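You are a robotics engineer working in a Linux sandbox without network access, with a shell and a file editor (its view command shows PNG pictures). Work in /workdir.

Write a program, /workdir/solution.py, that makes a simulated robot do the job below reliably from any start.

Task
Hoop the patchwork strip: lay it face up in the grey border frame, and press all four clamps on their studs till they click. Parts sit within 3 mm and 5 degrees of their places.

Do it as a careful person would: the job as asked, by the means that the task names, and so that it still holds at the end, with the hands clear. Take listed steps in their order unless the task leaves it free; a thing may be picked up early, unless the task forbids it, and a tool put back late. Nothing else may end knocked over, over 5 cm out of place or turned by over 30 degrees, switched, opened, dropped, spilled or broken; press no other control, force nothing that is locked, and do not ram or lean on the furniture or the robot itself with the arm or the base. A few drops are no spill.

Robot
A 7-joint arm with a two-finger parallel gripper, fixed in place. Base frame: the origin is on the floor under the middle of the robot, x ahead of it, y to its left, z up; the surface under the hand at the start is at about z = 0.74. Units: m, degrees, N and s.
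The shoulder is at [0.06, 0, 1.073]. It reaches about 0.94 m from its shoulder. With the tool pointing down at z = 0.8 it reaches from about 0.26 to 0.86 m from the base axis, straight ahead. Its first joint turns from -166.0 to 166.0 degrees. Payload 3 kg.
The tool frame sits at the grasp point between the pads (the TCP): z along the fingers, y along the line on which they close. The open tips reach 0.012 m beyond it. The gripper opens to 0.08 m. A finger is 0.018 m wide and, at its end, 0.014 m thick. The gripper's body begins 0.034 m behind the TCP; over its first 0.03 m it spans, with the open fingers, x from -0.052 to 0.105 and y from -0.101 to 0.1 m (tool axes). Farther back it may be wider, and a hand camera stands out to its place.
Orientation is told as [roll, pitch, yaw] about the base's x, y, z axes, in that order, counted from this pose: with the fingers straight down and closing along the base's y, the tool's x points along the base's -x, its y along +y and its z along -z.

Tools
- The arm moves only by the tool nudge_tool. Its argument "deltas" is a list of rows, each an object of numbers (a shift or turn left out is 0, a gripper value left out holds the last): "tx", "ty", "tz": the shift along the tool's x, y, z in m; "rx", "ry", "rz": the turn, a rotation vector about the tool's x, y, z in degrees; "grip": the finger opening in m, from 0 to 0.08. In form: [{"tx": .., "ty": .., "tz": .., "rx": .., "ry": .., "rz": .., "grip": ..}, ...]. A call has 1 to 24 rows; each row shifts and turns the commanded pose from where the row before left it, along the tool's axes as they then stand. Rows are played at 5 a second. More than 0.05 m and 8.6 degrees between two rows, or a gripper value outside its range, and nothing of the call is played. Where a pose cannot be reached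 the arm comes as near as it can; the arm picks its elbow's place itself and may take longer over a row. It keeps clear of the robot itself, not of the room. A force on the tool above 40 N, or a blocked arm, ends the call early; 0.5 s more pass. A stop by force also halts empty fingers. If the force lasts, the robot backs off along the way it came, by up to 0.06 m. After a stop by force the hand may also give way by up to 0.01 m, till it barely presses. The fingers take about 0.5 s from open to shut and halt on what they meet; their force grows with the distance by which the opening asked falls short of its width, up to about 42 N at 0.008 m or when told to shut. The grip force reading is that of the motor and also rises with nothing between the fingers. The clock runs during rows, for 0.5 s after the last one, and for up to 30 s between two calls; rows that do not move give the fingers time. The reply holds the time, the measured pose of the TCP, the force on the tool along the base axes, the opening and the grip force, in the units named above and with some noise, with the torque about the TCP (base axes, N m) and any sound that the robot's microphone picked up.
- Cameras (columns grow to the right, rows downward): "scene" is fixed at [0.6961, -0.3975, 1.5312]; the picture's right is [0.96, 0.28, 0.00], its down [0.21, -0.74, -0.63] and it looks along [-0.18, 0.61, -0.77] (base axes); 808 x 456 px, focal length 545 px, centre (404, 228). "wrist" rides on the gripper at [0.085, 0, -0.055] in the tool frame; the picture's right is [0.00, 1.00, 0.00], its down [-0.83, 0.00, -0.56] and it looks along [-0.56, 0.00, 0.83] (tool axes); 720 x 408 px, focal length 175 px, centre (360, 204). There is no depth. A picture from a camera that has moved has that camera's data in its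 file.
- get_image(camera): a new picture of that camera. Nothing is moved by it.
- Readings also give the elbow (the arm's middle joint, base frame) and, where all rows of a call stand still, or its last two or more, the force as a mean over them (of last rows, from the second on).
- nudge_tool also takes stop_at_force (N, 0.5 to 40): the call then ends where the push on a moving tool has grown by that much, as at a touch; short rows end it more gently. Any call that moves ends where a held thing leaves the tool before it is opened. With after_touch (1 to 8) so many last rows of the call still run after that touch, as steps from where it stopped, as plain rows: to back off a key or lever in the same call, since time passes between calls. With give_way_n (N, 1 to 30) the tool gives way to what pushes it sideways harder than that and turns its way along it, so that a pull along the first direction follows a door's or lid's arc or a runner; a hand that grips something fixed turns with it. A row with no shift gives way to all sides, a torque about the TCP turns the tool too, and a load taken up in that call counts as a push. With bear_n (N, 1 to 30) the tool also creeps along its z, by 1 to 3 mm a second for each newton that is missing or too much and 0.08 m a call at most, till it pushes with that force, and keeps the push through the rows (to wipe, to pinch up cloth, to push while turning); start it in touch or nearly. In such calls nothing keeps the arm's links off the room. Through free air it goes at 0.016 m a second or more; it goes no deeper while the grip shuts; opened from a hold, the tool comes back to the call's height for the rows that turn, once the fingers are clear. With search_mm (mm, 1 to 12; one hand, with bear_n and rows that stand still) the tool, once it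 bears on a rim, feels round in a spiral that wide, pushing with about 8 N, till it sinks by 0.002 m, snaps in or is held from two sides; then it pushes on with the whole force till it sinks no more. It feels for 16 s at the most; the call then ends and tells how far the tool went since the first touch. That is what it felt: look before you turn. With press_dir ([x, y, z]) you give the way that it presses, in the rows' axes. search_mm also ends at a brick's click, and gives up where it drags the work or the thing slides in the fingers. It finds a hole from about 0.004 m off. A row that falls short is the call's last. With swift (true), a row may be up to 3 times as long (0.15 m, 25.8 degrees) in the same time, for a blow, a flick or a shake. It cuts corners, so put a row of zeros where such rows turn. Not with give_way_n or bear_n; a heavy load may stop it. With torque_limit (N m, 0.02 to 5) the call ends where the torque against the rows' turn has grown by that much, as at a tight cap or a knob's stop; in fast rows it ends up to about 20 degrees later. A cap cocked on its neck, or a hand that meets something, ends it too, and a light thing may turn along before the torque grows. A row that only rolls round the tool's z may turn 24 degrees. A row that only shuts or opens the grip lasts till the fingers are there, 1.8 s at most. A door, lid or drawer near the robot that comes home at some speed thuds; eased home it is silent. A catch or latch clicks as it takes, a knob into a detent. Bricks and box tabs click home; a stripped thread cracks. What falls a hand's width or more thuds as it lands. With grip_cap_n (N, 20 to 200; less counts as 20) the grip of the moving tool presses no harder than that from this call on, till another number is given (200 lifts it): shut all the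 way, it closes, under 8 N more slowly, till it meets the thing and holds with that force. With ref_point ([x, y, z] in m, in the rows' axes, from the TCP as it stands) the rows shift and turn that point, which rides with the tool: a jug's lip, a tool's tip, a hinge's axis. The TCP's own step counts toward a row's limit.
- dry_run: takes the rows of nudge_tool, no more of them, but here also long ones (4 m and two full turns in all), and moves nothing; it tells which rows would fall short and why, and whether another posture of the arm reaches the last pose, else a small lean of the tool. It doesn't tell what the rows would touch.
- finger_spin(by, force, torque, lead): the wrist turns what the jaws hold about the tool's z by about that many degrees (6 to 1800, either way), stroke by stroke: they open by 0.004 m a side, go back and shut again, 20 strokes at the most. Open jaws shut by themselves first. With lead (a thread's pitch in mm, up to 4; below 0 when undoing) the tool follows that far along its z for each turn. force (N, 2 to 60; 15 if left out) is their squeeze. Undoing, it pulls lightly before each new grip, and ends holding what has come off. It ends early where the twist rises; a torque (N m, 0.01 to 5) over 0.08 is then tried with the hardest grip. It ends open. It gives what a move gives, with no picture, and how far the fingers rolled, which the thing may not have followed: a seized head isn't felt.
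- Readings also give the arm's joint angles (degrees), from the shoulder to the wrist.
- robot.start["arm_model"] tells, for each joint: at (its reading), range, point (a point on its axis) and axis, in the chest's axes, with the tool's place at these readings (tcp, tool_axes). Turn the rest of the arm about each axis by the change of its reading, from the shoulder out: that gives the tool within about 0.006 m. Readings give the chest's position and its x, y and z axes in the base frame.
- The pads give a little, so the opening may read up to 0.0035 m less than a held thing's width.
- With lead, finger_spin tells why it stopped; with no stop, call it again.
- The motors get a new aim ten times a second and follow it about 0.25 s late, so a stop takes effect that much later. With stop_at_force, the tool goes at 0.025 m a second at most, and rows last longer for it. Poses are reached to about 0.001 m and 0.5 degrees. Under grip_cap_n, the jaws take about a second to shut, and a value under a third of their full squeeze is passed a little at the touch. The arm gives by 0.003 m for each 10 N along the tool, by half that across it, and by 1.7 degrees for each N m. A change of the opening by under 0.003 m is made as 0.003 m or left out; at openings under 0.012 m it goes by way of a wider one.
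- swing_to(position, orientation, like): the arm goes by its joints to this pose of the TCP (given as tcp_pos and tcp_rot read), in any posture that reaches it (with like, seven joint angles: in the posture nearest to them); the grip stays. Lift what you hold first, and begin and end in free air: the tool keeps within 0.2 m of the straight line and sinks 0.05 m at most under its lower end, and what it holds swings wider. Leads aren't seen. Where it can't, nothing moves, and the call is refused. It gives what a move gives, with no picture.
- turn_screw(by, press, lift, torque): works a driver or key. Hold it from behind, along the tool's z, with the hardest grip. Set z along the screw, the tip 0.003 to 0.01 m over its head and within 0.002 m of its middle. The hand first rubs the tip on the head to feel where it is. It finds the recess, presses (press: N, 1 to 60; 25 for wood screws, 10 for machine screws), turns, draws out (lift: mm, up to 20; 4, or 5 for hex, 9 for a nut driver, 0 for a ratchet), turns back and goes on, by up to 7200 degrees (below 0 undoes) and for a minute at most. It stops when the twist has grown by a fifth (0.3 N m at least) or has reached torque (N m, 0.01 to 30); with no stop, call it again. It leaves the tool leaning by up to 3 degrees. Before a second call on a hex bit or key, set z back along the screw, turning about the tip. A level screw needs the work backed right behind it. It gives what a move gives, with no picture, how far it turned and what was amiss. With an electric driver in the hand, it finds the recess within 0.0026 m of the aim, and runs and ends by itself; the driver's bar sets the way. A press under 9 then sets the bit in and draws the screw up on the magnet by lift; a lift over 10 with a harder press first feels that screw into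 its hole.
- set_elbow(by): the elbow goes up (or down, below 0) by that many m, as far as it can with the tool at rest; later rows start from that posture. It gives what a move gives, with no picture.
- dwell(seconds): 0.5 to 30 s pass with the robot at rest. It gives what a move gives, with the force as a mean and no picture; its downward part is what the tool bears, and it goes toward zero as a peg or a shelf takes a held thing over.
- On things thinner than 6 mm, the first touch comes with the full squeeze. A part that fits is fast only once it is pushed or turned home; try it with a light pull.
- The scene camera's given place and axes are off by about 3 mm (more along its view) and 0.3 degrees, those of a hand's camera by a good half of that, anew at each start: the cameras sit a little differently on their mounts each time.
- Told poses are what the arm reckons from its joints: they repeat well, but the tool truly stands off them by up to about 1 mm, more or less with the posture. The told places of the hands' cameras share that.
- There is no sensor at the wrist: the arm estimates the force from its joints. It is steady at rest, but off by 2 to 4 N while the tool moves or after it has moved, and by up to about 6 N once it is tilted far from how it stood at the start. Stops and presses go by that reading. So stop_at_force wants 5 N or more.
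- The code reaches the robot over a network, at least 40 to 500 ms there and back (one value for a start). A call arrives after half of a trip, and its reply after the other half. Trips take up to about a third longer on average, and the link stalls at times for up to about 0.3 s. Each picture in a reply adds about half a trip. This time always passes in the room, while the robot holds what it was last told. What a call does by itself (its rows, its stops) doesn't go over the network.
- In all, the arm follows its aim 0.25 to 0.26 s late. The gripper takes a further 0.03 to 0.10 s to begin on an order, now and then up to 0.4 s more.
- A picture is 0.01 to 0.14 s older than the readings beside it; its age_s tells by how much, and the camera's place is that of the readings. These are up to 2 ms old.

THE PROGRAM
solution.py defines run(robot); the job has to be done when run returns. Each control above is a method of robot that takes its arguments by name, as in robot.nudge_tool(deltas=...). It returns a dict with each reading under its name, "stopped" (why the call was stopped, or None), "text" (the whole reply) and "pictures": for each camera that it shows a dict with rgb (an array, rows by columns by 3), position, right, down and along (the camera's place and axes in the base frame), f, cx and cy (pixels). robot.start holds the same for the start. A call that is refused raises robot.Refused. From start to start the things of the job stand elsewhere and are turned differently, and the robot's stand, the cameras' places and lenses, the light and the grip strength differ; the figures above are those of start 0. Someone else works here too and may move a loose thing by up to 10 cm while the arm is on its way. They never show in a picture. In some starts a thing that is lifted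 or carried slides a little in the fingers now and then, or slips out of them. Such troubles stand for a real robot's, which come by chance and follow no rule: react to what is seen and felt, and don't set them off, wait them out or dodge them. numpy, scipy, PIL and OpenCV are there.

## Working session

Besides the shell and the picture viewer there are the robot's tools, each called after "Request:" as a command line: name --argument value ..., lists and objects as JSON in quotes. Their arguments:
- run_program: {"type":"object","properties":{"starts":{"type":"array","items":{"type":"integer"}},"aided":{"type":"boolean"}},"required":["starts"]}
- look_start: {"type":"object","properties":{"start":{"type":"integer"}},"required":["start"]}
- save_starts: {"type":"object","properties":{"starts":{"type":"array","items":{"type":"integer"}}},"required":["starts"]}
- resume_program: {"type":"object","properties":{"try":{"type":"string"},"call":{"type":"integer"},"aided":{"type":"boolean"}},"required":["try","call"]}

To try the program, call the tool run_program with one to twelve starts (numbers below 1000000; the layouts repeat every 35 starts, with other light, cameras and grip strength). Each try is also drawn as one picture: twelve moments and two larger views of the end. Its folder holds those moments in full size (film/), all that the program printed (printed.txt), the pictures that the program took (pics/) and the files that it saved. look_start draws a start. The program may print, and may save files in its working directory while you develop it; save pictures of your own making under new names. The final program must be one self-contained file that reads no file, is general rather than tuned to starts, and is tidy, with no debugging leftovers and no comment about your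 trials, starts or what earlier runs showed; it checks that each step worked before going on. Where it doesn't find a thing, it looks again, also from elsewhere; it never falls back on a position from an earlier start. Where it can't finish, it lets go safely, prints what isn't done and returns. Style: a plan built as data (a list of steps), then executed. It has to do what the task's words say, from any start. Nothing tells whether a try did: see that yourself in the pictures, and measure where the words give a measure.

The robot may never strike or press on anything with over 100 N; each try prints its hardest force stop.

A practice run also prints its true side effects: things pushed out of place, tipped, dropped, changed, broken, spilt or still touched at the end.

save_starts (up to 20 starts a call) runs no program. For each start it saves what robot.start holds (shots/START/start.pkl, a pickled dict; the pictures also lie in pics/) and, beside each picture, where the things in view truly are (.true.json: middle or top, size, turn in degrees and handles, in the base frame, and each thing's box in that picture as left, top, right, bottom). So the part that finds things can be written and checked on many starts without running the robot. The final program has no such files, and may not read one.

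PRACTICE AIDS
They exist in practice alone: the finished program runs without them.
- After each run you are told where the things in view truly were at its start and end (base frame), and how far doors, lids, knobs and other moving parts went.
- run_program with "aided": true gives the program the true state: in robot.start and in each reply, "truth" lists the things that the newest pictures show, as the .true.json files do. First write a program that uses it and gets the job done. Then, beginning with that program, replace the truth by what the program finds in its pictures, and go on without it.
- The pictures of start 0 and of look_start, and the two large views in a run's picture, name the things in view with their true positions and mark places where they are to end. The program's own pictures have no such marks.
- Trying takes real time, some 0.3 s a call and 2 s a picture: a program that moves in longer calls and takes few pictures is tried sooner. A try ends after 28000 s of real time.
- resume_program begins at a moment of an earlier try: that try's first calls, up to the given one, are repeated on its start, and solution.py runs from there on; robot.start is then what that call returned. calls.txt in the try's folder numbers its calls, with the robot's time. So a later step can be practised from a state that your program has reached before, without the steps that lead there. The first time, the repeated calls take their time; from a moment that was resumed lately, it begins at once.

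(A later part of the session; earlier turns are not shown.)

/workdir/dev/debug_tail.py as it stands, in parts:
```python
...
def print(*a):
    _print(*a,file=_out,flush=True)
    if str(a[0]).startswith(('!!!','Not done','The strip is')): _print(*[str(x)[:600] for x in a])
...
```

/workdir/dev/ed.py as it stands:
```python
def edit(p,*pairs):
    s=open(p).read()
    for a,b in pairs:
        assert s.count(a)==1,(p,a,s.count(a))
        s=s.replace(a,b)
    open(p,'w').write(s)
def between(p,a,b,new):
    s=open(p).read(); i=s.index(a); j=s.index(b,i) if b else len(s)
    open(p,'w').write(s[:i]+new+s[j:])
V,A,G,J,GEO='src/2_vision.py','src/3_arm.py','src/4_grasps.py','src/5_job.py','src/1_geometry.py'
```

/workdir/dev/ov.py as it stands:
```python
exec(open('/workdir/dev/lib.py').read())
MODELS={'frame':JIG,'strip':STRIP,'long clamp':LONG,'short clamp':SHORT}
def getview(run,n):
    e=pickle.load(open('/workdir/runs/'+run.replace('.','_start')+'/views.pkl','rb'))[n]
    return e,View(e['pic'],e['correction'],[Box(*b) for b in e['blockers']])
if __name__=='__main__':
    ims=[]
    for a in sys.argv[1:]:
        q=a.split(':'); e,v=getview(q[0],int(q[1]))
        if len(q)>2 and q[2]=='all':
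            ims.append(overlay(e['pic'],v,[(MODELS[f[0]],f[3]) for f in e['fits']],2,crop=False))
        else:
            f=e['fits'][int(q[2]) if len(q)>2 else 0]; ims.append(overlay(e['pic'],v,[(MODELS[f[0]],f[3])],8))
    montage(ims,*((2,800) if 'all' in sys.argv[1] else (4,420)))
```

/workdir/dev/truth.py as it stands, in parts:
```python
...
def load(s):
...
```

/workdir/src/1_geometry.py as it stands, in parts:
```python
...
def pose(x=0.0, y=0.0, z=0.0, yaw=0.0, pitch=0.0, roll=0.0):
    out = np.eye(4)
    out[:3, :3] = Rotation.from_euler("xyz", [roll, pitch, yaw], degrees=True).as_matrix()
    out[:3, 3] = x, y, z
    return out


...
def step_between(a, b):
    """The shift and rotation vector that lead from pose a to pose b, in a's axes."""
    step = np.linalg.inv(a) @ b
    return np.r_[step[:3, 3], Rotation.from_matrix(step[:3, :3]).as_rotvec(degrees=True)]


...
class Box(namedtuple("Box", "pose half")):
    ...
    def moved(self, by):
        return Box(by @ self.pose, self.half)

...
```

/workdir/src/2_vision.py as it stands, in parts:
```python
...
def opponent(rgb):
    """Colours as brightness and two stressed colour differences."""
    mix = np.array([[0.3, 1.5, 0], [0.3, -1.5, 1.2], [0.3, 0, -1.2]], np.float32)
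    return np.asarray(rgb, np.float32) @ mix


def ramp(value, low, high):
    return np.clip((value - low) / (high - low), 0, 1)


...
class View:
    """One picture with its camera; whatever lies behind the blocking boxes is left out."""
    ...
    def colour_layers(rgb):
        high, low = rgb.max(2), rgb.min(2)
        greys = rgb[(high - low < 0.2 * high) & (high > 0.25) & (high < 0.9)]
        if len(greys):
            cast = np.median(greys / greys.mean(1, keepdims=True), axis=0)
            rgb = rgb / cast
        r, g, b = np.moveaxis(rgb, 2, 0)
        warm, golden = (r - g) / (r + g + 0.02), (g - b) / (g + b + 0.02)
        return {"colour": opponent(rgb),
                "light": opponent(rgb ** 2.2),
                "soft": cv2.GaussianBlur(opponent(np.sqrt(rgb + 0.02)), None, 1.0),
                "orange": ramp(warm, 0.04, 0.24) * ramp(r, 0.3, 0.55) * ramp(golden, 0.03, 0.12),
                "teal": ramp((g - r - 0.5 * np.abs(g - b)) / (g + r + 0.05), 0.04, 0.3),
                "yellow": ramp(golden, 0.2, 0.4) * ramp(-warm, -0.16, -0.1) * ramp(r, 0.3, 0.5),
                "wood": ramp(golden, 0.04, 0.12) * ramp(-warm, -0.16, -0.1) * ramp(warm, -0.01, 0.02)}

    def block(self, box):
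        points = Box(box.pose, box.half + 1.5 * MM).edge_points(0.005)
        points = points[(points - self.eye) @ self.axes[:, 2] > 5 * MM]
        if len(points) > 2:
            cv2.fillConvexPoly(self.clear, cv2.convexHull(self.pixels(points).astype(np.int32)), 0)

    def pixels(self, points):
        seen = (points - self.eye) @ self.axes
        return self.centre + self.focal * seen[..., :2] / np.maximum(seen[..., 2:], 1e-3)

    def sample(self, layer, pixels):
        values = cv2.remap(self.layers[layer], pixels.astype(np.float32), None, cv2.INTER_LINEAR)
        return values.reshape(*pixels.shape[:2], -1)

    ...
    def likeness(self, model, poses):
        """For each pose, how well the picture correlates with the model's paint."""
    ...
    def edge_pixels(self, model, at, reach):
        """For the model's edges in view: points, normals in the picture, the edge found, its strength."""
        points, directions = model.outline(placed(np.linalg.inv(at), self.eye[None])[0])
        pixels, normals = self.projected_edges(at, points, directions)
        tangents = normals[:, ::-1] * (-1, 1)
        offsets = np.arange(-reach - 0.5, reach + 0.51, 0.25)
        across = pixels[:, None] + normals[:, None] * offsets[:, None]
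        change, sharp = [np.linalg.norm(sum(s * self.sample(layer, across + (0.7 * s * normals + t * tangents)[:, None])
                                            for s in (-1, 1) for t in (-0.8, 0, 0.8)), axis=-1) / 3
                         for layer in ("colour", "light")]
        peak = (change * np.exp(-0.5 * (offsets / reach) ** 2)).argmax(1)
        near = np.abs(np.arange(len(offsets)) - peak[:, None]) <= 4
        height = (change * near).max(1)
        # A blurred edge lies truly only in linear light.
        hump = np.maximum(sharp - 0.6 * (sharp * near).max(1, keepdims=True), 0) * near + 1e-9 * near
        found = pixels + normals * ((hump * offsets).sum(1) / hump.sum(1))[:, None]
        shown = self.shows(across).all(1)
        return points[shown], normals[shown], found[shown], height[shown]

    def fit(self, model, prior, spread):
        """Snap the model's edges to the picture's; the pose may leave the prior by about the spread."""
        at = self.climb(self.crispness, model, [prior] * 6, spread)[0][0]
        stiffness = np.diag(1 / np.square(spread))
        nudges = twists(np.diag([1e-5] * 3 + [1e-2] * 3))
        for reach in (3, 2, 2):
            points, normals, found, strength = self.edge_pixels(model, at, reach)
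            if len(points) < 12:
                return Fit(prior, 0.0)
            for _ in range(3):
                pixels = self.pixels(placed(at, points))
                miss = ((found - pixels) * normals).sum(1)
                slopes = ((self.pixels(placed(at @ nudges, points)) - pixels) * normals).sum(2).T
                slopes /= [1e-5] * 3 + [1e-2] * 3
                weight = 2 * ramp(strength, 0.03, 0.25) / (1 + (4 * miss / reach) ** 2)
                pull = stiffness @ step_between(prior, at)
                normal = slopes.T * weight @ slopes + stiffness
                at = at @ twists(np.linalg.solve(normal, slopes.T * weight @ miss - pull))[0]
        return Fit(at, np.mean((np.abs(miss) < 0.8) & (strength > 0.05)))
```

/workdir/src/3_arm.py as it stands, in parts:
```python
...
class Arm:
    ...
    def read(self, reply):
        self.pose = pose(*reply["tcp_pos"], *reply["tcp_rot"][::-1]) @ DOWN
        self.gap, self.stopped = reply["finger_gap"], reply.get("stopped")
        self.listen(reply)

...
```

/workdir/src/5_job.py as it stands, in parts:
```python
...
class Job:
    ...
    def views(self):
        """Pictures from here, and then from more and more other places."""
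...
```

View /workdir/dev/a.png

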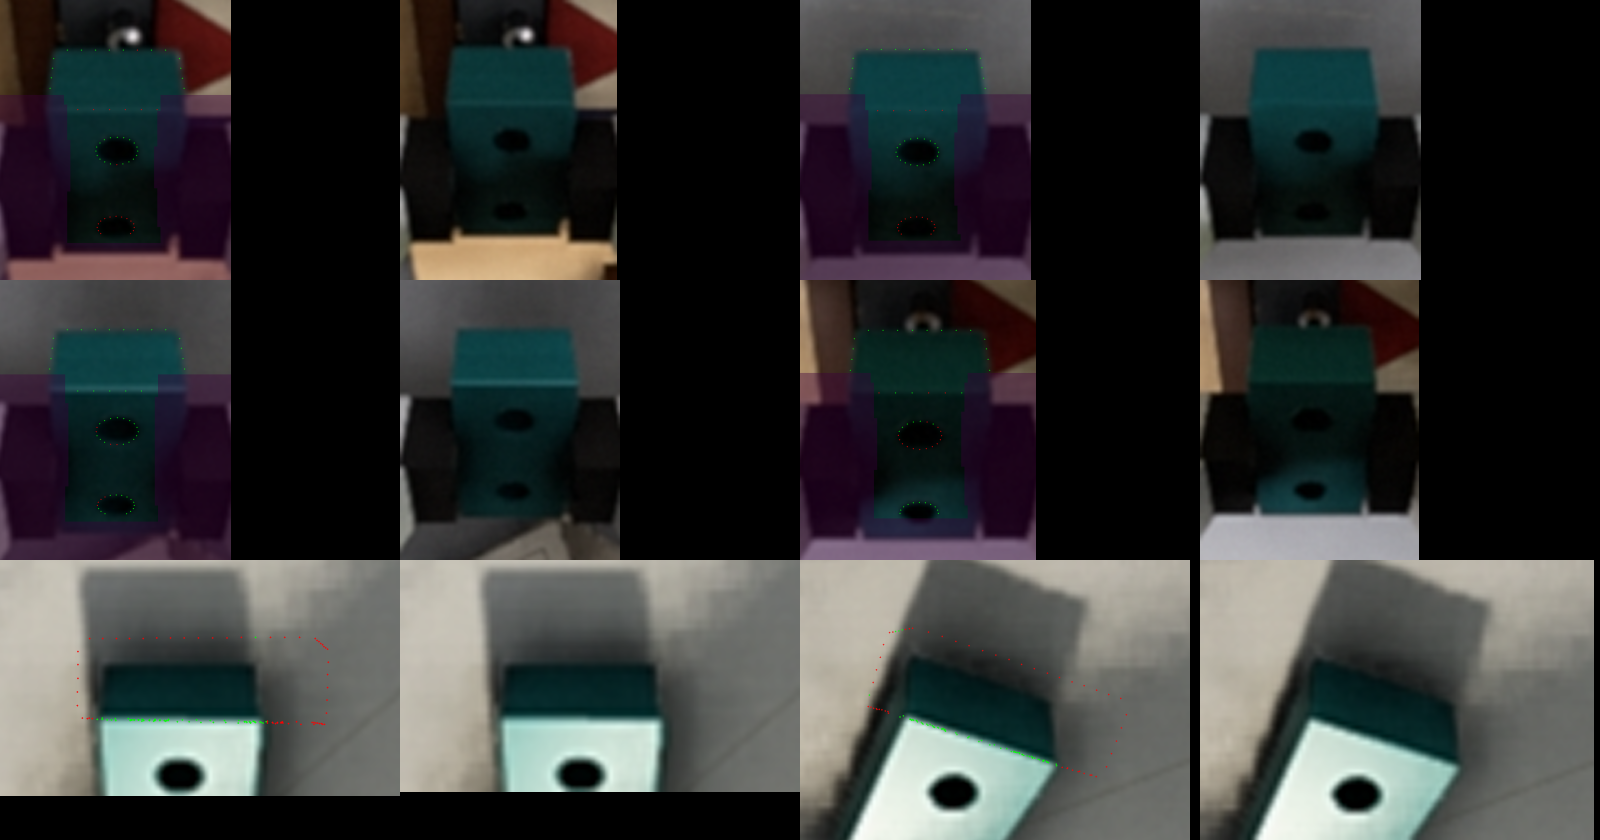

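```bash
cd /workdir && nproc && cat dev/bias.py && cat > dev/refit.py <<'E'
# refit all stored fits with the current source; compare support
exec(open('/workdir/dev/ov.py').read().split("if __name__")[0])
import collections, multiprocessing as mp
cv2.setNumThreads(1)
def work(f):
    out=[]
    for n,e in enumerate(pickle.load(open(f,'rb'))):
        if not e['fits']: continue
        v=View(e['pic'],e['correction'],[Box(*b) for b in e['blockers']])
        who=e['who'].split('/')
        best={}
        for nm,prior,spread,p,s in e['fits']:
            if nm not in best or s>best[nm][3]: best[nm]=(prior,spread,p,s)
        for nm,(prior,spread,p,s) in best.items():
            if s<0.55: continue
            r=v.fit(MODELS[nm],prior,spread)
            wrong=v.fit(MODELS[nm],p@pose(0.013,0.009,0,12),spread)
            out.append((f.split('/')[-2],n,nm,'/'.join(who[-2:]),s,r.support,step_between(p,r.pose),v.likeness(MODELS[nm],r.pose[None])[0],wrong.support if np.abs(step_between(p,wrong.pose)[:3]).max()>.004 else 0))
            if nm!='frame' and nm!='strip': v.block(MODELS[nm].box.moved(r.pose))
    return out
if __name__=='__main__':
    fs=sorted(sum([glob.glob(f'/workdir/runs/{a}_*/views.pkl') for a in sys.argv[1:]],[]))
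    R=sum(mp.Pool().map(work,fs),[])
    d=collections.defaultdict(list)
    for r in R: d[r[2],r[3]].append(r)
    for k,v in sorted(d.items()):
        q=lambda i,p=(0,5,50):np.round(np.percentile([x[i] for x in v],p),2)
        print(k,len(v),'old',q(4),'new',q(5),'like',q(7),'wrong',q(8,(50,95,100)),'dmm',np.round(np.percentile([np.abs(x[6][:3]).max()*1e3 for x in v],(50,95,100)),2))
    pickle.dump(R,open('/workdir/dev/refit.pkl','wb'))
E
time python dev/refit.py 012 013
```

```text
2
__name__='x'; exec(open('/workdir/dev/ov.py').read())
import os
def evaluate(runs,verbose=True):
  allr={}
  for r in runs:
    L=pickle.load(open(r+'/views.pkl','rb')); res={}; dz=None
    wz=[e['correction'] for e in L if np.ndim(e['correction']) and e['pic']['f']<300 and np.any(e['correction'])][0][2]
    for e in L:
        if not e['fits']: continue
        nm,prior,spread,P,sup=e['fits'][0]; m=MODELS[nm]
        if 'find_jig' in e['who']: z,key=.758-wz,'frame'
        elif 'inspect' in e['who']: z,key=(.7565 if m is STRIP else .765),nm[:5]+'S'
        elif 'measure' in e['who'] and sup>.45: z,key=(.7665 if m is STRIP else .747),nm[:5]+'T'
        elif 'line_up' in e['who']: z,key=P[2,3],nm[:5]+'H'
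        else: continue
        if abs(P[2,3]-z)>.0035 or len(res.get(key,[]))>=3 or (key=='stripS' and tilt_of(P)>.6): continue
        v=View(e['pic'],e['correction'],[Box(*b) for b in e['blockers']])
        f=v.fit(m,P if key[-1]=='H' else pose(*P[:2,3],z,yaw_of(P)),spread if key[-1]=='H' else LYING_ANY_WAY)
        res.setdefault(key,[]).append(((f.pose[2,3]-z)*1e3,tilt_of(f.pose),f.support))
    ref=res['stripT'][0][0]
    print(os.path.basename(r)[4:],f'ref {ref:.1f} |',' '.join(f'{k} {np.mean(x,0)[0]-ref:.1f}/{np.max(x,0)[1]:.1f}/{np.min(x,0)[2]:.2f}' for k,x in sorted(res.items()) if k!='stripT'))
if __file__.endswith('bias.py'): evaluate(sorted(sum([glob.glob('/workdir/runs/'+a+'_*') for a in sys.argv[1:]],[])))
('frame', 'find_jig/view') 36 old [0.72 0.76 0.85] new [0.72 0.76 0.85] like [0.67 0.67 0.71] wrong [0.25 0.32 0.33] dmm [0.   0.01 0.05]
('frame', 'inspect/view') 102 old [0.57 0.63 0.81] new [0.57 0.63 0.81] like [0.31 0.37 0.46] wrong [0.14 0.23 0.27] dmm [0.   0.01 0.1 ]
('frame', 'line_up/view') 86 old [0.56 0.59 0.75] new [0.49 0.57 0.68] like [0.18 0.21 0.29] wrong [0.12 0.28 0.39] dmm [0.   0.18 0.5 ]
('long clamp', 'inspect/view') 40 old [0.92 0.95 0.99] new [0.92 0.95 0.99] like [0.84 0.85 0.89] wrong [0.31 0.64 0.71] dmm [0. 0. 0.]
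('long clamp', 'line_up/view') 38 old [0.88 0.89 0.92] new [0.88 0.89 0.92] like [0.17 0.26 0.48] wrong [0.13 0.38 0.39] dmm [0. 0. 0.]
('long clamp', 'measure/view') 58 old [0.8  0.96 1.  ] new [0.8  0.96 1.  ] like [0.67 0.8  0.89] wrong [0.54 0.68 0.91] dmm [0.   0.01 0.31]
('long clamp', 'pick/view') 51 old [0.74 0.89 0.94] new [0.77 0.89 0.94] like [0.1  0.2  0.43] wrong [0.11 0.42 0.91] dmm [0.   0.   0.03]
('short clamp', 'inspect/view') 41 old [0.92 0.92 0.98] new [0.92 0.92 0.98] like [0.85 0.85 0.89] wrong [0.4  0.56 0.6 ] dmm [0. 0. 0.]
('short clamp', 'line_up/view') 36 old [0.61 0.72 0.92] new [0.61 0.72 0.92] like [0.1  0.2  0.48] wrong [0.18 0.72 0.78] dmm [0.   0.   0.05]
('short clamp', 'measure/view') 55 old [0.57 0.79 0.99] new [0.58 0.65 0.99] like [0.18 0.28 0.9 ] wrong [0.22 0.7  0.82] dmm [0.   0.37 1.06]
('short clamp', 'pick/view') 46 old [0.64 0.65 0.93] new [0.64 0.65 0.93] like [0.13 0.28 0.57] wrong [0.19 0.63 0.74] dmm [0. 0. 0.]
('strip', 'inspect/view') 21 old [1. 1. 1.] new [1. 1. 1.] like [0.91 0.92 0.94] wrong [0.21 0.34 0.37] dmm [0. 0. 0.]
('strip', 'line_up/view') 18 old [1. 1. 1.] new [1. 1. 1.] like [0.7  0.74 0.87] wrong [0.13 0.19 0.2 ] dmm [0. 0. 0.]
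('strip', 'measure/view') 18 old [1. 1. 1.] new [1. 1. 1.] like [0.93 0.94 0.95] wrong [0.   0.76 0.77] dmm [0.   0.   0.01]
('strip', 'pick/view') 18 old [1. 1. 1.] new [1. 1. 1.] like [0.75 0.76 0.88] wrong [0.19 0.28 0.32] dmm [0. 0. 0.]
real	0m54.275s
user	1m41.664s
sys	0m0.939s
```

```bash
cd /workdir && python - <<'E'
exec(open('dev/ed.py').read())
edit(V,('''        return {"colour": opponent(rgb),
                "light": opponent(rgb ** 2.2),
                "soft": cv2.GaussianBlur(opponent(np.sqrt(rgb + 0.02)), None, 1.0),
''','''        lifted, cool = opponent(np.sqrt(rgb + 0.02)), g - r - 0.5 * np.abs(g - b)
        return {"colour": opponent(rgb),
                "light": opponent(rgb ** 2.2),
                "lifted": lifted,
                "soft": cv2.GaussianBlur(lifted, None, 1.0),
'''),
('''ramp((g - r - 0.5 * np.abs(g - b)) / (g + r + 0.05), 0.04, 0.3),''','''np.maximum(ramp(cool / (g + r + 0.05), 0.04, 0.3), ramp(cool, 0.03, 0.12)),'''),
('for layer in ("colour", "light")]','for layer in ("lifted", "light")]'),
('ramp(strength, 0.03, 0.25)','ramp(strength, 0.02, 0.18)'),
('(strength > 0.05)','(strength > 0.035)'))
E
python dev/refit.py 012 013; python - <<'E'
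import pickle,numpy as np
R=pickle.load(open('/workdir/dev/refit.pkl','rb'))
for r in R:
    if 'clamp' in r[2] and (r[5]<.8 or ('measure' in r[3] and r[7]<.8) or r[8]>.8): print(r[:4],'%.2f %.2f like %.2f wrong %.2f'%(r[4],r[5],r[7],r[8]),np.round(r[6]*[1e3,1e3,1e3,1,1,1],1))
E
```

```text
('frame', 'find_jig/view') 36 old [0.72 0.76 0.85] new [0.74 0.78 0.86] like [0.67 0.67 0.71] wrong [0.28 0.35 0.36] dmm [0.03 0.06 0.08]
('frame', 'inspect/view') 102 old [0.57 0.63 0.81] new [0.67 0.71 0.85] like [0.31 0.37 0.46] wrong [0.17 0.24 0.3 ] dmm [0.04 0.2  0.64]
('frame', 'line_up/view') 86 old [0.56 0.59 0.75] new [0.58 0.6  0.77] like [0.18 0.21 0.29] wrong [0.16 0.39 0.48] dmm [0.13 0.83 1.57]
('long clamp', 'inspect/view') 40 old [0.92 0.95 0.99] new [0.83 0.9  0.96] like [0.85 0.86 0.89] wrong [0.35 0.64 0.77] dmm [0.24 1.18 1.45]
('long clamp', 'line_up/view') 38 old [0.88 0.89 0.92] new [0.89 0.89 0.98] like [0.17 0.27 0.49] wrong [0.16 0.41 0.41] dmm [0.2  0.85 1.  ]
('long clamp', 'measure/view') 58 old [0.8  0.96 1.  ] new [0.79 0.96 1.  ] like [0.67 0.8  0.89] wrong [0.54 0.65 0.75] dmm [0.03 0.12 0.37]
('long clamp', 'pick/view') 51 old [0.74 0.89 0.94] new [0.82 0.89 0.97] like [0.1  0.19 0.43] wrong [0.14 0.45 0.91] dmm [0.17 0.8  1.21]
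('short clamp', 'inspect/view') 41 old [0.92 0.92 0.98] new [0.92 0.93 0.98] like [0.85 0.86 0.89] wrong [0.44 0.57 0.61] dmm [0.12 0.34 0.4 ]
('short clamp', 'line_up/view') 36 old [0.61 0.72 0.92] new [0.91 0.91 0.97] like [0.12 0.2  0.48] wrong [0.2  0.81 0.88] dmm [0.09 0.22 0.56]
('short clamp', 'measure/view') 55 old [0.57 0.79 0.99] new [0.64 0.75 0.99] like [0.19 0.57 0.89] wrong [0.26 0.58 0.78] dmm [0.12 0.56 1.46]
('short clamp', 'pick/view') 46 old [0.64 0.65 0.93] new [0.91 0.91 1.  ] like [0.22 0.33 0.57] wrong [0.22 0.64 0.77] dmm [0.22 0.69 0.75]
('strip', 'inspect/view') 21 old [1. 1. 1.] new [1. 1. 1.] like [0.91 0.92 0.94] wrong [0.29 0.4  0.44] dmm [0.01 0.12 0.27]
('strip', 'line_up/view') 18 old [1. 1. 1.] new [1. 1. 1.] like [0.7  0.74 0.87] wrong [0.16 0.2  0.21] dmm [0.02 0.11 0.14]
('strip', 'measure/view') 18 old [1. 1. 1.] new [1. 1. 1.] like [0.93 0.94 0.95] wrong [0.   0.76 0.76] dmm [0.01 0.1  0.14]
('strip', 'pick/view') 18 old [1. 1. 1.] new [1. 1. 1.] like [0.75 0.76 0.88] wrong [0.2  0.28 0.29] dmm [0.01 0.12 0.13]
('012_start19', 13, 'long clamp', 'measure/view') 0.95 0.95 like 0.76 wrong 0.64 [ 0.  0. -0.  0.  0. -0.]
('012_start19', 14, 'long clamp', 'measure/view') 0.80 0.79 like 0.67 wrong 0.51 [ 0.1 -0.1 -0.   0.  -0.  -0.2]
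('012_start19', 15, 'long clamp', 'measure/view') 0.97 0.98 like 0.77 wrong 0.64 [-0.1 -0.   0.  -0.   0.  -0. ]
('012_start22', 23, 'short clamp', 'measure/view') 0.64 0.64 like 0.19 wrong 0.78 [ 0.2  0.1  0.   0.3  0.2 -0.1]
('012_start22', 24, 'short clamp', 'measure/view') 0.57 0.76 like 0.63 wrong 0.74 [-0.6  0.1  0.1  0.6  0.7 -0.7]
('012_start30', 24, 'short clamp', 'line_up/view') 0.84 0.95 like 0.55 wrong 0.88 [ 0.1  0.1  0.  -0.  -0.4 -0.2]
('012_start36', 13, 'long clamp', 'pick/view') 0.96 0.97 like 0.63 wrong 0.91 [ 0.2 -0.  -0.1 -0.1 -0.   0. ]
('012_start36', 20, 'short clamp', 'line_up/view') 0.91 0.97 like 0.48 wrong 0.80 [-0.  -0.   0.   0.  -0.1 -0. ]
('012_start36', 24, 'short clamp', 'line_up/view') 0.91 0.96 like 0.42 wrong 0.81 [-0.2 -0.1  0.1  0.1  0.   0. ]
('013_start41', 25, 'short clamp', 'measure/view') 0.97 1.00 like 0.77 wrong 0.43 [-0.   0.1 -0.1  0.6 -0.1  0. ]
('013_start41', 27, 'short clamp', 'measure/view') 0.84 0.91 like 0.67 wrong 0.00 [ 1.5  0.8 -1.1  1.2 -0.6 -0.3]
('013_start41', 29, 'short clamp', 'measure/view') 0.70 0.75 like 0.45 wrong 0.48 [-1.  -0.4 -0.7 -0.5  0.4  0.2]
('013_start41', 31, 'short clamp', 'measure/view') 0.87 0.73 like 0.61 wrong 0.72 [-0.1 -0.3 -0.1 -1.8  0.1  0.6]
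('013_start41', 33, 'short clamp', 'measure/view') 0.84 0.78 like 0.49 wrong 0.41 [-0.1 -0.5 -0.  -4.4  0.5  0.7]
```

```bash
cd /workdir && python - <<'E'
exec(open('dev/ed.py').read())
edit(V,('''        lifted, cool = opponent(np.sqrt(rgb + 0.02)), g - r - 0.5 * np.abs(g - b)
''','''        cool = g - r - 0.5 * np.abs(g - b)
'''),('''                "lifted": lifted,
                "soft": cv2.GaussianBlur(lifted, None, 1.0),
''','''                "soft": cv2.GaussianBlur(opponent(np.sqrt(rgb + 0.02)), None, 1.0),
'''),
('for layer in ("lifted", "light")]','for layer in ("colour", "light")]'),
('ramp(strength, 0.02, 0.18)','ramp(strength, 0.03, 0.25)'),
('(strength > 0.035)','(strength > 0.05)'),
('''        height = (change * near).max(1)
''','''        # In the shade a smaller change makes an edge.
        brightness = self.sample("colour", pixels[:, None])[:, 0, 0]
        strength = (change * near).max(1) / np.sqrt(np.minimum(1, 2 * brightness + 0.04))
'''),('found[shown], height[shown]','found[shown], strength[shown]'))
E
cat >> dev/refit.py <<'E'
    for r in R:
        if 'clamp' in r[2] and (r[5]<.8 or ('measure' in r[3] and r[7]<.8) or r[8]>.8): print(r[:4],'%.2f %.2f like %.2f wrong %.2f'%(r[4],r[5],r[7],r[8]),np.round(r[6]*[1e3,1e3,1e3,1,1,1],1))
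E
python dev/refit.py 012 013
```

```text
('frame', 'find_jig/view') 36 old [0.72 0.76 0.85] new [0.73 0.76 0.85] like [0.67 0.67 0.71] wrong [0.28 0.35 0.36] dmm [0.04 0.08 0.1 ]
('frame', 'inspect/view') 102 old [0.57 0.63 0.81] new [0.66 0.7  0.83] like [0.31 0.37 0.46] wrong [0.17 0.25 0.29] dmm [0.05 0.29 1.43]
('frame', 'line_up/view') 86 old [0.56 0.59 0.75] new [0.55 0.6  0.77] like [0.18 0.21 0.29] wrong [0.15 0.37 0.43] dmm [0.1  0.77 1.6 ]
('long clamp', 'inspect/view') 40 old [0.92 0.95 0.99] new [0.91 0.96 0.99] like [0.83 0.85 0.89] wrong [0.35 0.63 0.66] dmm [0.03 0.13 0.44]
('long clamp', 'line_up/view') 38 old [0.88 0.89 0.92] new [0.88 0.89 0.97] like [0.17 0.26 0.48] wrong [0.15 0.41 0.43] dmm [0.07 0.34 0.47]
('long clamp', 'measure/view') 58 old [0.8  0.96 1.  ] new [0.8  0.96 1.  ] like [0.67 0.8  0.89] wrong [0.54 0.65 0.75] dmm [0.03 0.14 0.6 ]
('long clamp', 'pick/view') 51 old [0.74 0.89 0.94] new [0.77 0.89 0.97] like [0.1  0.2  0.43] wrong [0.16 0.44 0.91] dmm [0.05 0.25 0.34]
('short clamp', 'inspect/view') 41 old [0.92 0.92 0.98] new [0.92 0.94 0.98] like [0.85 0.85 0.89] wrong [0.42 0.57 0.61] dmm [0.11 0.25 0.39]
('short clamp', 'line_up/view') 36 old [0.61 0.72 0.92] new [0.84 0.87 0.97] like [0.11 0.2  0.47] wrong [0.2  0.8  0.82] dmm [0.07 0.19 0.31]
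('short clamp', 'measure/view') 55 old [0.57 0.79 0.99] new [0.64 0.72 1.  ] like [0.19 0.57 0.89] wrong [0.25 0.57 0.78] dmm [0.05 0.35 0.65]
('short clamp', 'pick/view') 46 old [0.64 0.65 0.93] new [0.9  0.91 1.  ] like [0.22 0.33 0.57] wrong [0.21 0.66 0.77] dmm [0.06 0.27 0.35]
('strip', 'inspect/view') 21 old [1. 1. 1.] new [1. 1. 1.] like [0.91 0.92 0.94] wrong [0.28 0.4  0.4 ] dmm [0. 0. 0.]
('strip', 'line_up/view') 18 old [1. 1. 1.] new [1. 1. 1.] like [0.7  0.74 0.87] wrong [0.15 0.19 0.2 ] dmm [0.01 0.02 0.02]
('strip', 'measure/view') 18 old [1. 1. 1.] new [1. 1. 1.] like [0.93 0.94 0.95] wrong [0.   0.76 0.77] dmm [0.   0.01 0.01]
('strip', 'pick/view') 18 old [1. 1. 1.] new [1. 1. 1.] like [0.75 0.76 0.88] wrong [0.19 0.28 0.29] dmm [0.   0.01 0.01]
('012_start19', 13, 'long clamp', 'measure/view') 0.95 0.95 like 0.76 wrong 0.64 [ 0.1  0.  -0.   0.  -0.   0. ]
('012_start19', 14, 'long clamp', 'measure/view') 0.80 0.80 like 0.67 wrong 0.55 [ 0.1 -0.1 -0.  -0.  -0.  -0.1]
('012_start19', 15, 'long clamp', 'measure/view') 0.97 0.98 like 0.77 wrong 0.64 [-0.  0.  0. -0.  0. -0.]
('012_start22', 23, 'short clamp', 'measure/view') 0.64 0.64 like 0.19 wrong 0.78 [ 0.2  0.2  0.1  0.5  0.2 -0.1]
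('012_start22', 24, 'short clamp', 'measure/view') 0.57 0.69 like 0.62 wrong 0.76 [-0.3  0.2  0.3  0.4  0.8 -0.4]
('012_start30', 24, 'short clamp', 'line_up/view') 0.84 0.84 like 0.55 wrong 0.82 [-0.1  0.1 -0.1  0.4 -0.1 -0.2]
('012_start36', 13, 'long clamp', 'pick/view') 0.96 0.97 like 0.63 wrong 0.91 [ 0.   0.  -0.  -0.1 -0.  -0. ]
('012_start36', 20, 'short clamp', 'line_up/view') 0.91 0.94 like 0.46 wrong 0.80 [ 0.2 -0.  -0.1  0.  -0.2 -0.1]
('013_start41', 15, 'long clamp', 'pick/view') 0.74 0.77 like 0.55 wrong 0.00 [-0.   0.   0.   0.3 -0.  -0. ]
('013_start41', 25, 'short clamp', 'measure/view') 0.97 0.97 like 0.76 wrong 0.42 [ 0.1  0.   0.1  0.4 -0.1  0. ]
('013_start41', 27, 'short clamp', 'measure/view') 0.84 0.87 like 0.67 wrong 0.00 [ 0.7  0.3 -0.5  0.3 -0.3 -0.1]
('013_start41', 29, 'short clamp', 'measure/view') 0.70 0.70 like 0.45 wrong 0.50 [-0.4 -0.1 -0.3 -0.3  0.2  0.1]
('013_start41', 31, 'short clamp', 'measure/view') 0.87 0.73 like 0.61 wrong 0.73 [ 0.1 -0.2  0.1 -1.8 -0.   0.5]
('013_start41', 33, 'short clamp', 'measure/view') 0.84 0.76 like 0.49 wrong 0.39 [ 0.1 -0.6  0.2 -5.1  0.4  0.5]
```

```bash
cd /workdir && for f in $(grep -l feel_for_fit runs/013*/log.txt); do echo "## $f"; grep -B5 -A7 feel_for_fit $f | grep -v "release\|inspect/travel\|grasp\|=====" | cut -c1-215 | sed 's/clamp\/bring\/line_up\///; s/set_on_studs\///'; done | head -80
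```

```text
## runs/013_start37/log.txt
141.2 line_up/travel/move/follow n10  [0.662, 0.3751, 0.7931] [0.2, 0.7, 0.5] e[-0.6, 0.3, 0.0]/0.4 F[-1.1, -0.3, -0.6] g0.0212/31.0 
   pic20 measure_held short clamp (662.4,375.2,785.2) y0.4 t0.2 sup 0.91 moved [0.3, 0.1, 0.2, 0.0, -0.1, -0.1]
   pic20 measure_frame frame (663.4,287.9,758.1) y-89.7 t0.1 sup 0.81 moved [-0.6, 0.8, 0.1, -0.1, -0.0, 0.2]
142.9 bring/line_up/move/follow n4  [0.662, 0.3749, 0.7857] [0.2, 0.7, 0.5] e[-0.5, 0.1, 0.7]/0.2 F[-1.8, -0.3, -0.1] g0.0212/30.7 
146.1 clamp/lower/follow n21 [16] [0.6626, 0.3748, 0.7803] [0.2, 0.4, 0.5] e[0.1, -0.0, 19.3]/0.3 F[-4.3, 0.1, 2.4] g0.0212/31.4 TOUCH13
149.7 clamp/feel_for_fit n6 [12, 4] [0.6637, 0.3742, 0.774] [0.3, 0.6, 0.5] e[1.2, -0.6, -6.3]/0.3 F[-1.8, 0.2, 1.5] g0.0212/30.8 the tool went since the first touch: [0.0011, -0.0007, -0.006] | stopped
152.4 press/lower/follow n22 [28] [0.664, 0.3743, 0.7729] [0.2, 0.4, 0.4] e[0.3, 0.1, 27.5]/0.2 F[-2.7, -0.4, 1.4] g0.0212/31.2 heard: snap | TOUCH11
   pic21 clamp/inspect short clamp (663.7,374.7,765.0) y0.5 t0.5 sup 1.00 moved [0.8, -0.2, -0.2, 0.5, 0.0, 0.1]
   pic21 clamp/inspect/measure_frame frame (663.6,288.1,758.2) y-89.9 t0.0 sup 0.92 moved [-0.8, 0.9, 0.2, -0.0, 0.0, -0.0]
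   INSPECT short clamp [0.35, -0.44, -0.24, 0.49, 0.02, 0.36]
## runs/013_start38/log.txt
233.2 line_up/travel/move/follow n6  [0.6109, -0.0004, 0.793] [0.2, 1.3, -0.2] e[-0.3, -0.3, 0.2]/0.3 F[0.3, 0.2, -0.3] g0.021/45.9 
   pic27 measure_held short clamp (611.6,-0.4,784.9) y179.7 t0.2 sup 1.00 moved [-0.0, 0.0, -0.3, 0.0, 0.2, -0.1]
   pic27 measure_frame frame (614.6,86.1,757.8) y-91.2 t0.1 sup 1.00 moved [0.7, 2.2, -0.2, 0.1, -0.0, -0.9]
236.1 bring/line_up/move/follow n4  [0.6116, -0.0013, 0.7859] [0.2, 1.3, -1.1] e[-0.4, -0.5, 1.0]/0.2 F[1.6, 0.1, 1.1] g0.021/46.2 
239.3 clamp/lower/follow n21 [16] [0.6121, -0.0012, 0.781] [0.1, 0.9, -1.2] e[0.1, -0.4, 20.1]/0.4 F[0.2, 0.0, 0.3] g0.021/46.2 TOUCH11
243.0 clamp/feel_for_fit n6 [12, 4] [0.6132, -0.0003, 0.7744] [0.0, 1.1, -1.2] e[1.2, 0.5, -6.6]/0.2 F[0.2, 0.8, 0.4] g0.021/46.3 the tool went since the first touch: [0.0011, 0.0005, -0.0067] | stopped
246.1 press/lower/follow n22 [28] [0.6133, -0.0002, 0.773] [-0.2, 0.8, -1.2] e[0.1, 0.1, 27.2]/0.4 F[-1.0, 0.6, 1.5] g0.021/46.2 heard: snap | TOUCH10
   pic28 clamp/inspect short clamp (613.4,-0.2,764.7) y-1.4 t1.2 sup 0.95 moved [0.7, 0.7, -0.1, -0.7, -0.9, -0.1]
   pic28 clamp/inspect/measure_frame frame (613.6,86.2,758.1) y-90.3 t0.1 sup 1.00 moved [0.5, 1.2, 0.1, 0.0, -0.1, 0.0]
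   INSPECT short clamp [0.27, 0.58, -0.36, -0.73, -0.92, -1.1]
## runs/013_start40/log.txt
159.5 line_up/travel/move/follow n15  [0.6148, 0.0038, 0.7948] [0.0, -10.1, -90.0] e[0.7, 0.1, -0.3]/0.2 F[0.0, 1.2, 0.7] g0.0415/39.4 
   pic23 measure_held short clamp (614.6,0.8,784.4) y179.9 t0.1 sup 0.99 moved [0.2, 0.5, -0.3, 0.0, 0.1, -0.1]
   pic23 measure_frame frame (613.8,87.9,757.9) y-89.8 t0.0 sup 1.00 moved [-0.5, 0.6, -0.1, 0.0, 0.0, 0.0]
161.3 bring/line_up/move/follow n4  [0.6145, 0.0044, 0.787] [0.0, -10.1, -89.9] e[0.3, 0.6, -0.3]/0.1 F[-0.5, 0.6, 0.9] g0.0415/39.2 
164.0 clamp/lower/follow n21 [16] [0.6151, 0.004, 0.7821] [0.0, -10.1, -90.0] e[0.9, 0.2, 18.8]/0.2 F[-2.2, 0.4, 2.6] g0.0415/38.9 TOUCH10
167.6 clamp/feel_for_fit n6 [12, 4] [0.6143, 0.0037, 0.776] [-0.4, -10.3, -89.4] e[0.1, -0.1, -6.1]/0.5 F[-0.2, 0.5, 2.4] g0.0415/39.0 the tool went since the first touch: [-0.0006, -0.0002, -0.0061] | 
170.3 press/lower/follow n22 [28] [0.6143, 0.0032, 0.775] [-0.1, -10.2, -89.6] e[0.0, -0.5, 27.6]/0.3 F[-3.9, -0.5, 2.6] g0.0415/38.5 heard: snap | TOUCH11
   pic24 clamp/inspect short clamp (614.3,1.8,764.5) y-0.1 t0.9 sup 1.00 moved [0.3, 0.9, -0.4, -0.0, -0.9, -0.2]
   pic24 clamp/inspect/measure_frame frame (613.4,88.2,758.2) y-89.7 t0.0 sup 1.00 moved [-0.7, 0.2, 0.2, -0.0, 0.0, 0.2]
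   INSPECT short clamp [0.51, 0.6, -0.66, -0.02, -0.85, -0.36]
## runs/013_start43/log.txt
   pic18 measure_held short clamp (614.6,372.9,784.4) y179.8 t0.5 sup 0.72 moved [-0.2, 0.3, 0.3, 0.1, 0.5, -0.3]
   pic18 measure_held short clamp (614.6,373.0,784.4) y179.7 t0.6 sup 0.72 moved [-0.3, 0.2, 0.3, 0.2, 0.5, -0.4]
   pic18 measure_frame frame (613.5,285.7,758.4) y-90.3 t0.1 sup 0.58 moved [1.0, 0.4, 0.4, -0.0, -0.1, -0.2]
109.2 bring/line_up/move/follow n4  [0.6151, 0.3728, 0.7842] [-0.3, -0.5, -180.0] e[-0.4, -0.1, -0.1]/0.2 F[-0.6, -0.1, 2.8] g0.021/45.0 
112.1 clamp/lower/follow n21 [16] [0.6158, 0.373, 0.7792] [-0.3, -0.5, -180.0] e[0.3, 0.1, 18.9]/0.2 F[-1.7, -0.3, 3.5] g0.021/45.1 TOUCH12
115.0 clamp/feel_for_fit n6 [12, 4] [0.6155, 0.3734, 0.7739] [-0.1, -0.2, 179.9] e[-0.0, 0.5, -5.3]/0.5 F[-2.2, -1.7, 1.6] g0.021/44.6 the tool went since the first touch: [-0.0004, 0.0003, -0.0059] | s
117.9 press/lower/follow n22 [28] [0.6157, 0.3739, 0.7738] [-0.1, -0.2, 180.0] e[0.2, 0.5, 28.5]/0.1 F[-3.8, -2.7, 5.5] g0.021/44.8 TOUCH11
   pic19 clamp/inspect short clamp (613.2,373.2,765.6) y-1.4 t0.7 sup 0.98 moved [-0.8, 0.5, 0.2, -0.7, 0.1, -1.1]
   pic19 clamp/inspect/measure_frame frame (613.7,286.0,758.4) y-90.4 t0.1 sup 0.74 moved [0.7, 0.6, 0.4, -0.0, -0.1, -0.3]
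## runs/013_start44/log.txt
146.6 line_up/travel/move/follow n7  [0.6152, 0.2744, 0.7936] [-0.3, 1.0, -179.8] e[0.4, -0.5, 0.4]/0.4 F[-0.6, -1.9, -0.5] g0.0213/38.0 
   pic21 measure_held short clamp (614.7,274.2,785.5) y180.0 t0.7 sup 0.92 moved [-0.6, 0.2, 0.0, 0.1, 0.4, -0.2]
   pic21 measure_frame frame (614.1,187.8,758.1) y-90.0 t0.0 sup 0.69 moved [-0.7, 1.1, 0.1, -0.0, -0.0, -0.1]
148.6 bring/line_up/move/follow n4  [0.6147, 0.2745, 0.7855] [-0.2, 0.5, -179.8] e[0.0, -0.5, 0.2]/0.2 F[0.2, -2.1, 0.4] g0.0213/37.5 
151.8 clamp/lower/follow n21 [16] [0.615, 0.2745, 0.7803] [-0.2, 0.2, -179.7] e[0.3, -0.5, 19.0]/0.3 F[-0.7, -2.0, -0.1] g0.0213/38.4 TOUCH12
154.7 clamp/feel_for_fit n6 [12, 4] [0.6143, 0.2739, 0.7739] [-0.1, 0.5, -179.7] e[-0.4, -1.1, -6.4]/0.2 F[-1.2, -2.3, 1.6] g0.0213/37.9 the tool went since the first touch: [-0.0006, -0.0006, -0.0062] 
157.6 press/lower/follow n22 [28] [0.6139, 0.2742, 0.7729] [0.0, 0.3, -179.7] e[-0.4, 0.3, 27.6]/0.2 F[-1.7, -3.0, 3.8] g0.0213/38.1 heard: snap | TOUCH11
   pic22 clamp/inspect short clamp (613.5,274.3,764.4) y0.0 t0.5 sup 0.98 moved [-0.6, -0.6, -0.7, -0.4, -0.2, 0.1]
   pic22 clamp/inspect/measure_frame frame (614.2,187.8,758.0) y-90.1 t0.1 sup 0.69 moved [-0.6, 1.3, -0.0, 0.0, -0.0, -0.2]
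   INSPECT short clamp [-0.85, -0.5, -0.59, -0.39, -0.24, 0.1]
## runs/013_start47/log.txt
146.3 line_up/travel/move/follow n8  [0.6146, 0.4754, 0.7931] [-0.3, 0.8, 179.6] e[-0.1, 0.1, -0.1]/0.5 F[1.2, 1.1, 0.8] g0.0211/40.7 
   pic20 measure_held short clamp (614.0,475.3,784.5) y-0.4 t0.6 sup 1.00 moved [0.8, -0.2, -0.4, 0.0, -0.4, -0.0]
   pic20 measure_frame frame (613.2,387.5,757.8) y-90.1 t0.1 sup 0.67 moved [-0.4, 0.4, -0.2, 0.0, 0.1, -0.2]
148.3 bring/line_up/move/follow n4  [0.6139, 0.4752, 0.7849] [0.0, 0.4, 179.6] e[-0.2, 0.6, -0.6]/0.3 F[1.3, 1.6, 1.2] g0.0211/40.9 
151.3 clamp/lower/follow n21 [16] [0.614, 0.4751, 0.7805] [0.0, 0.4, 179.6] e[-0.1, 0.5, 19.0]/0.3 F[0.2, 1.0, 1.9] g0.0211/40.9 TOUCH12
154.2 clamp/feel_for_fit n6 [12, 4] [0.6138, 0.4745, 0.7744] [-0.3, 0.6, -179.9] e[-0.3, -0.1, -6.1]/0.5 F[-0.3, -0.1, 1.9] g0.0211/41.0 the tool went since the first touch: [-0.0001, -0.0004, -0.0062] 
157.4 press/lower/follow n22 [28] [0.614, 0.474, 0.7734] [-0.2, 0.5, -179.9] e[0.2, -0.5, 27.6]/0.1 F[-4.1, -3.7, 5.5] g0.0211/40.8 heard: snap | TOUCH12
   pic21 clamp/inspect short clamp (613.2,473.9,764.0) y0.0 t1.0 sup 0.94 moved [-0.2, -0.6, -0.8, -0.9, 0.1, 0.1]
   pic21 clamp/inspect/measure_frame frame (614.2,387.6,757.7) y-90.0 t0.1 sup 0.79 moved [-0.5, 1.4, -0.3, 0.0, 0.1, -0.0]
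   INSPECT short clamp [-0.99, -0.66, -0.71, -0.94, 0.14, 0.0]
## runs/013_start48/log.txt
   pic19 measure_held short clamp (663.1,376.7,785.8) y-0.2 t0.3 sup 0.76 moved [0.4, 0.3, 0.2, -0.1, -0.1, -0.1]
   pic19 measure_held short clamp (663.2,376.7,785.8) y-0.2 t0.4 sup 0.74 moved [0.5, 0.3, 0.2, -0.2, -0.1, -0.1]
   pic19 measure_frame frame (662.9,288.4,758.1) y-90.1 t0.0 sup 0.53 moved [-0.3, 1.0, 0.1, -0.0, -0.0, -0.1]
138.9 bring/line_up/move/follow n4  [0.6631, 0.3758, 0.7858] [0.0, 0.6, 179.9] e[0.2, 0.7, 0.3]/0.4 F[-1.2, 0.7, -0.8] g0.021/49.7 
142.0 clamp/lower/follow n21 [16] [0.6637, 0.3757, 0.7814] [-0.2, 0.4, 180.0] e[0.8, 0.6, 19.9]/0.1 F[-1.0, 0.4, 0.6] g0.021/50.4 TOUCH12
146.8 clamp/feel_for_fit n6 [12, 4] [0.6629, 0.3736, 0.7748] [-0.3, 0.3, 179.9] e[-0.0, -1.5, -6.6]/0.1 F[-1.8, 0.6, -0.4] g0.021/50.0 the tool went since the first touch: [-0.0007, -0.0022, -0.0063] | 
149.9 press/lower/follow n22 [28] [0.6632, 0.3741, 0.7748] [-0.4, 0.4, 179.9] e[0.3, 0.5, 28.6]/0.1 F[-3.1, -1.0, 2.9] g0.021/50.2 TOUCH12
   pic20 clamp/inspect short clamp (662.5,374.4,765.6) y-0.1 t0.5 sup 0.95 moved [-0.5, -1.0, 0.5, 0.5, 0.1, -0.0]
   pic20 clamp/inspect/measure_frame frame (662.6,287.6,758.2) y-90.1 t0.0 sup 0.70 moved [0.4, 0.7, 0.2, 0.0, -0.0, -0.1]
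```

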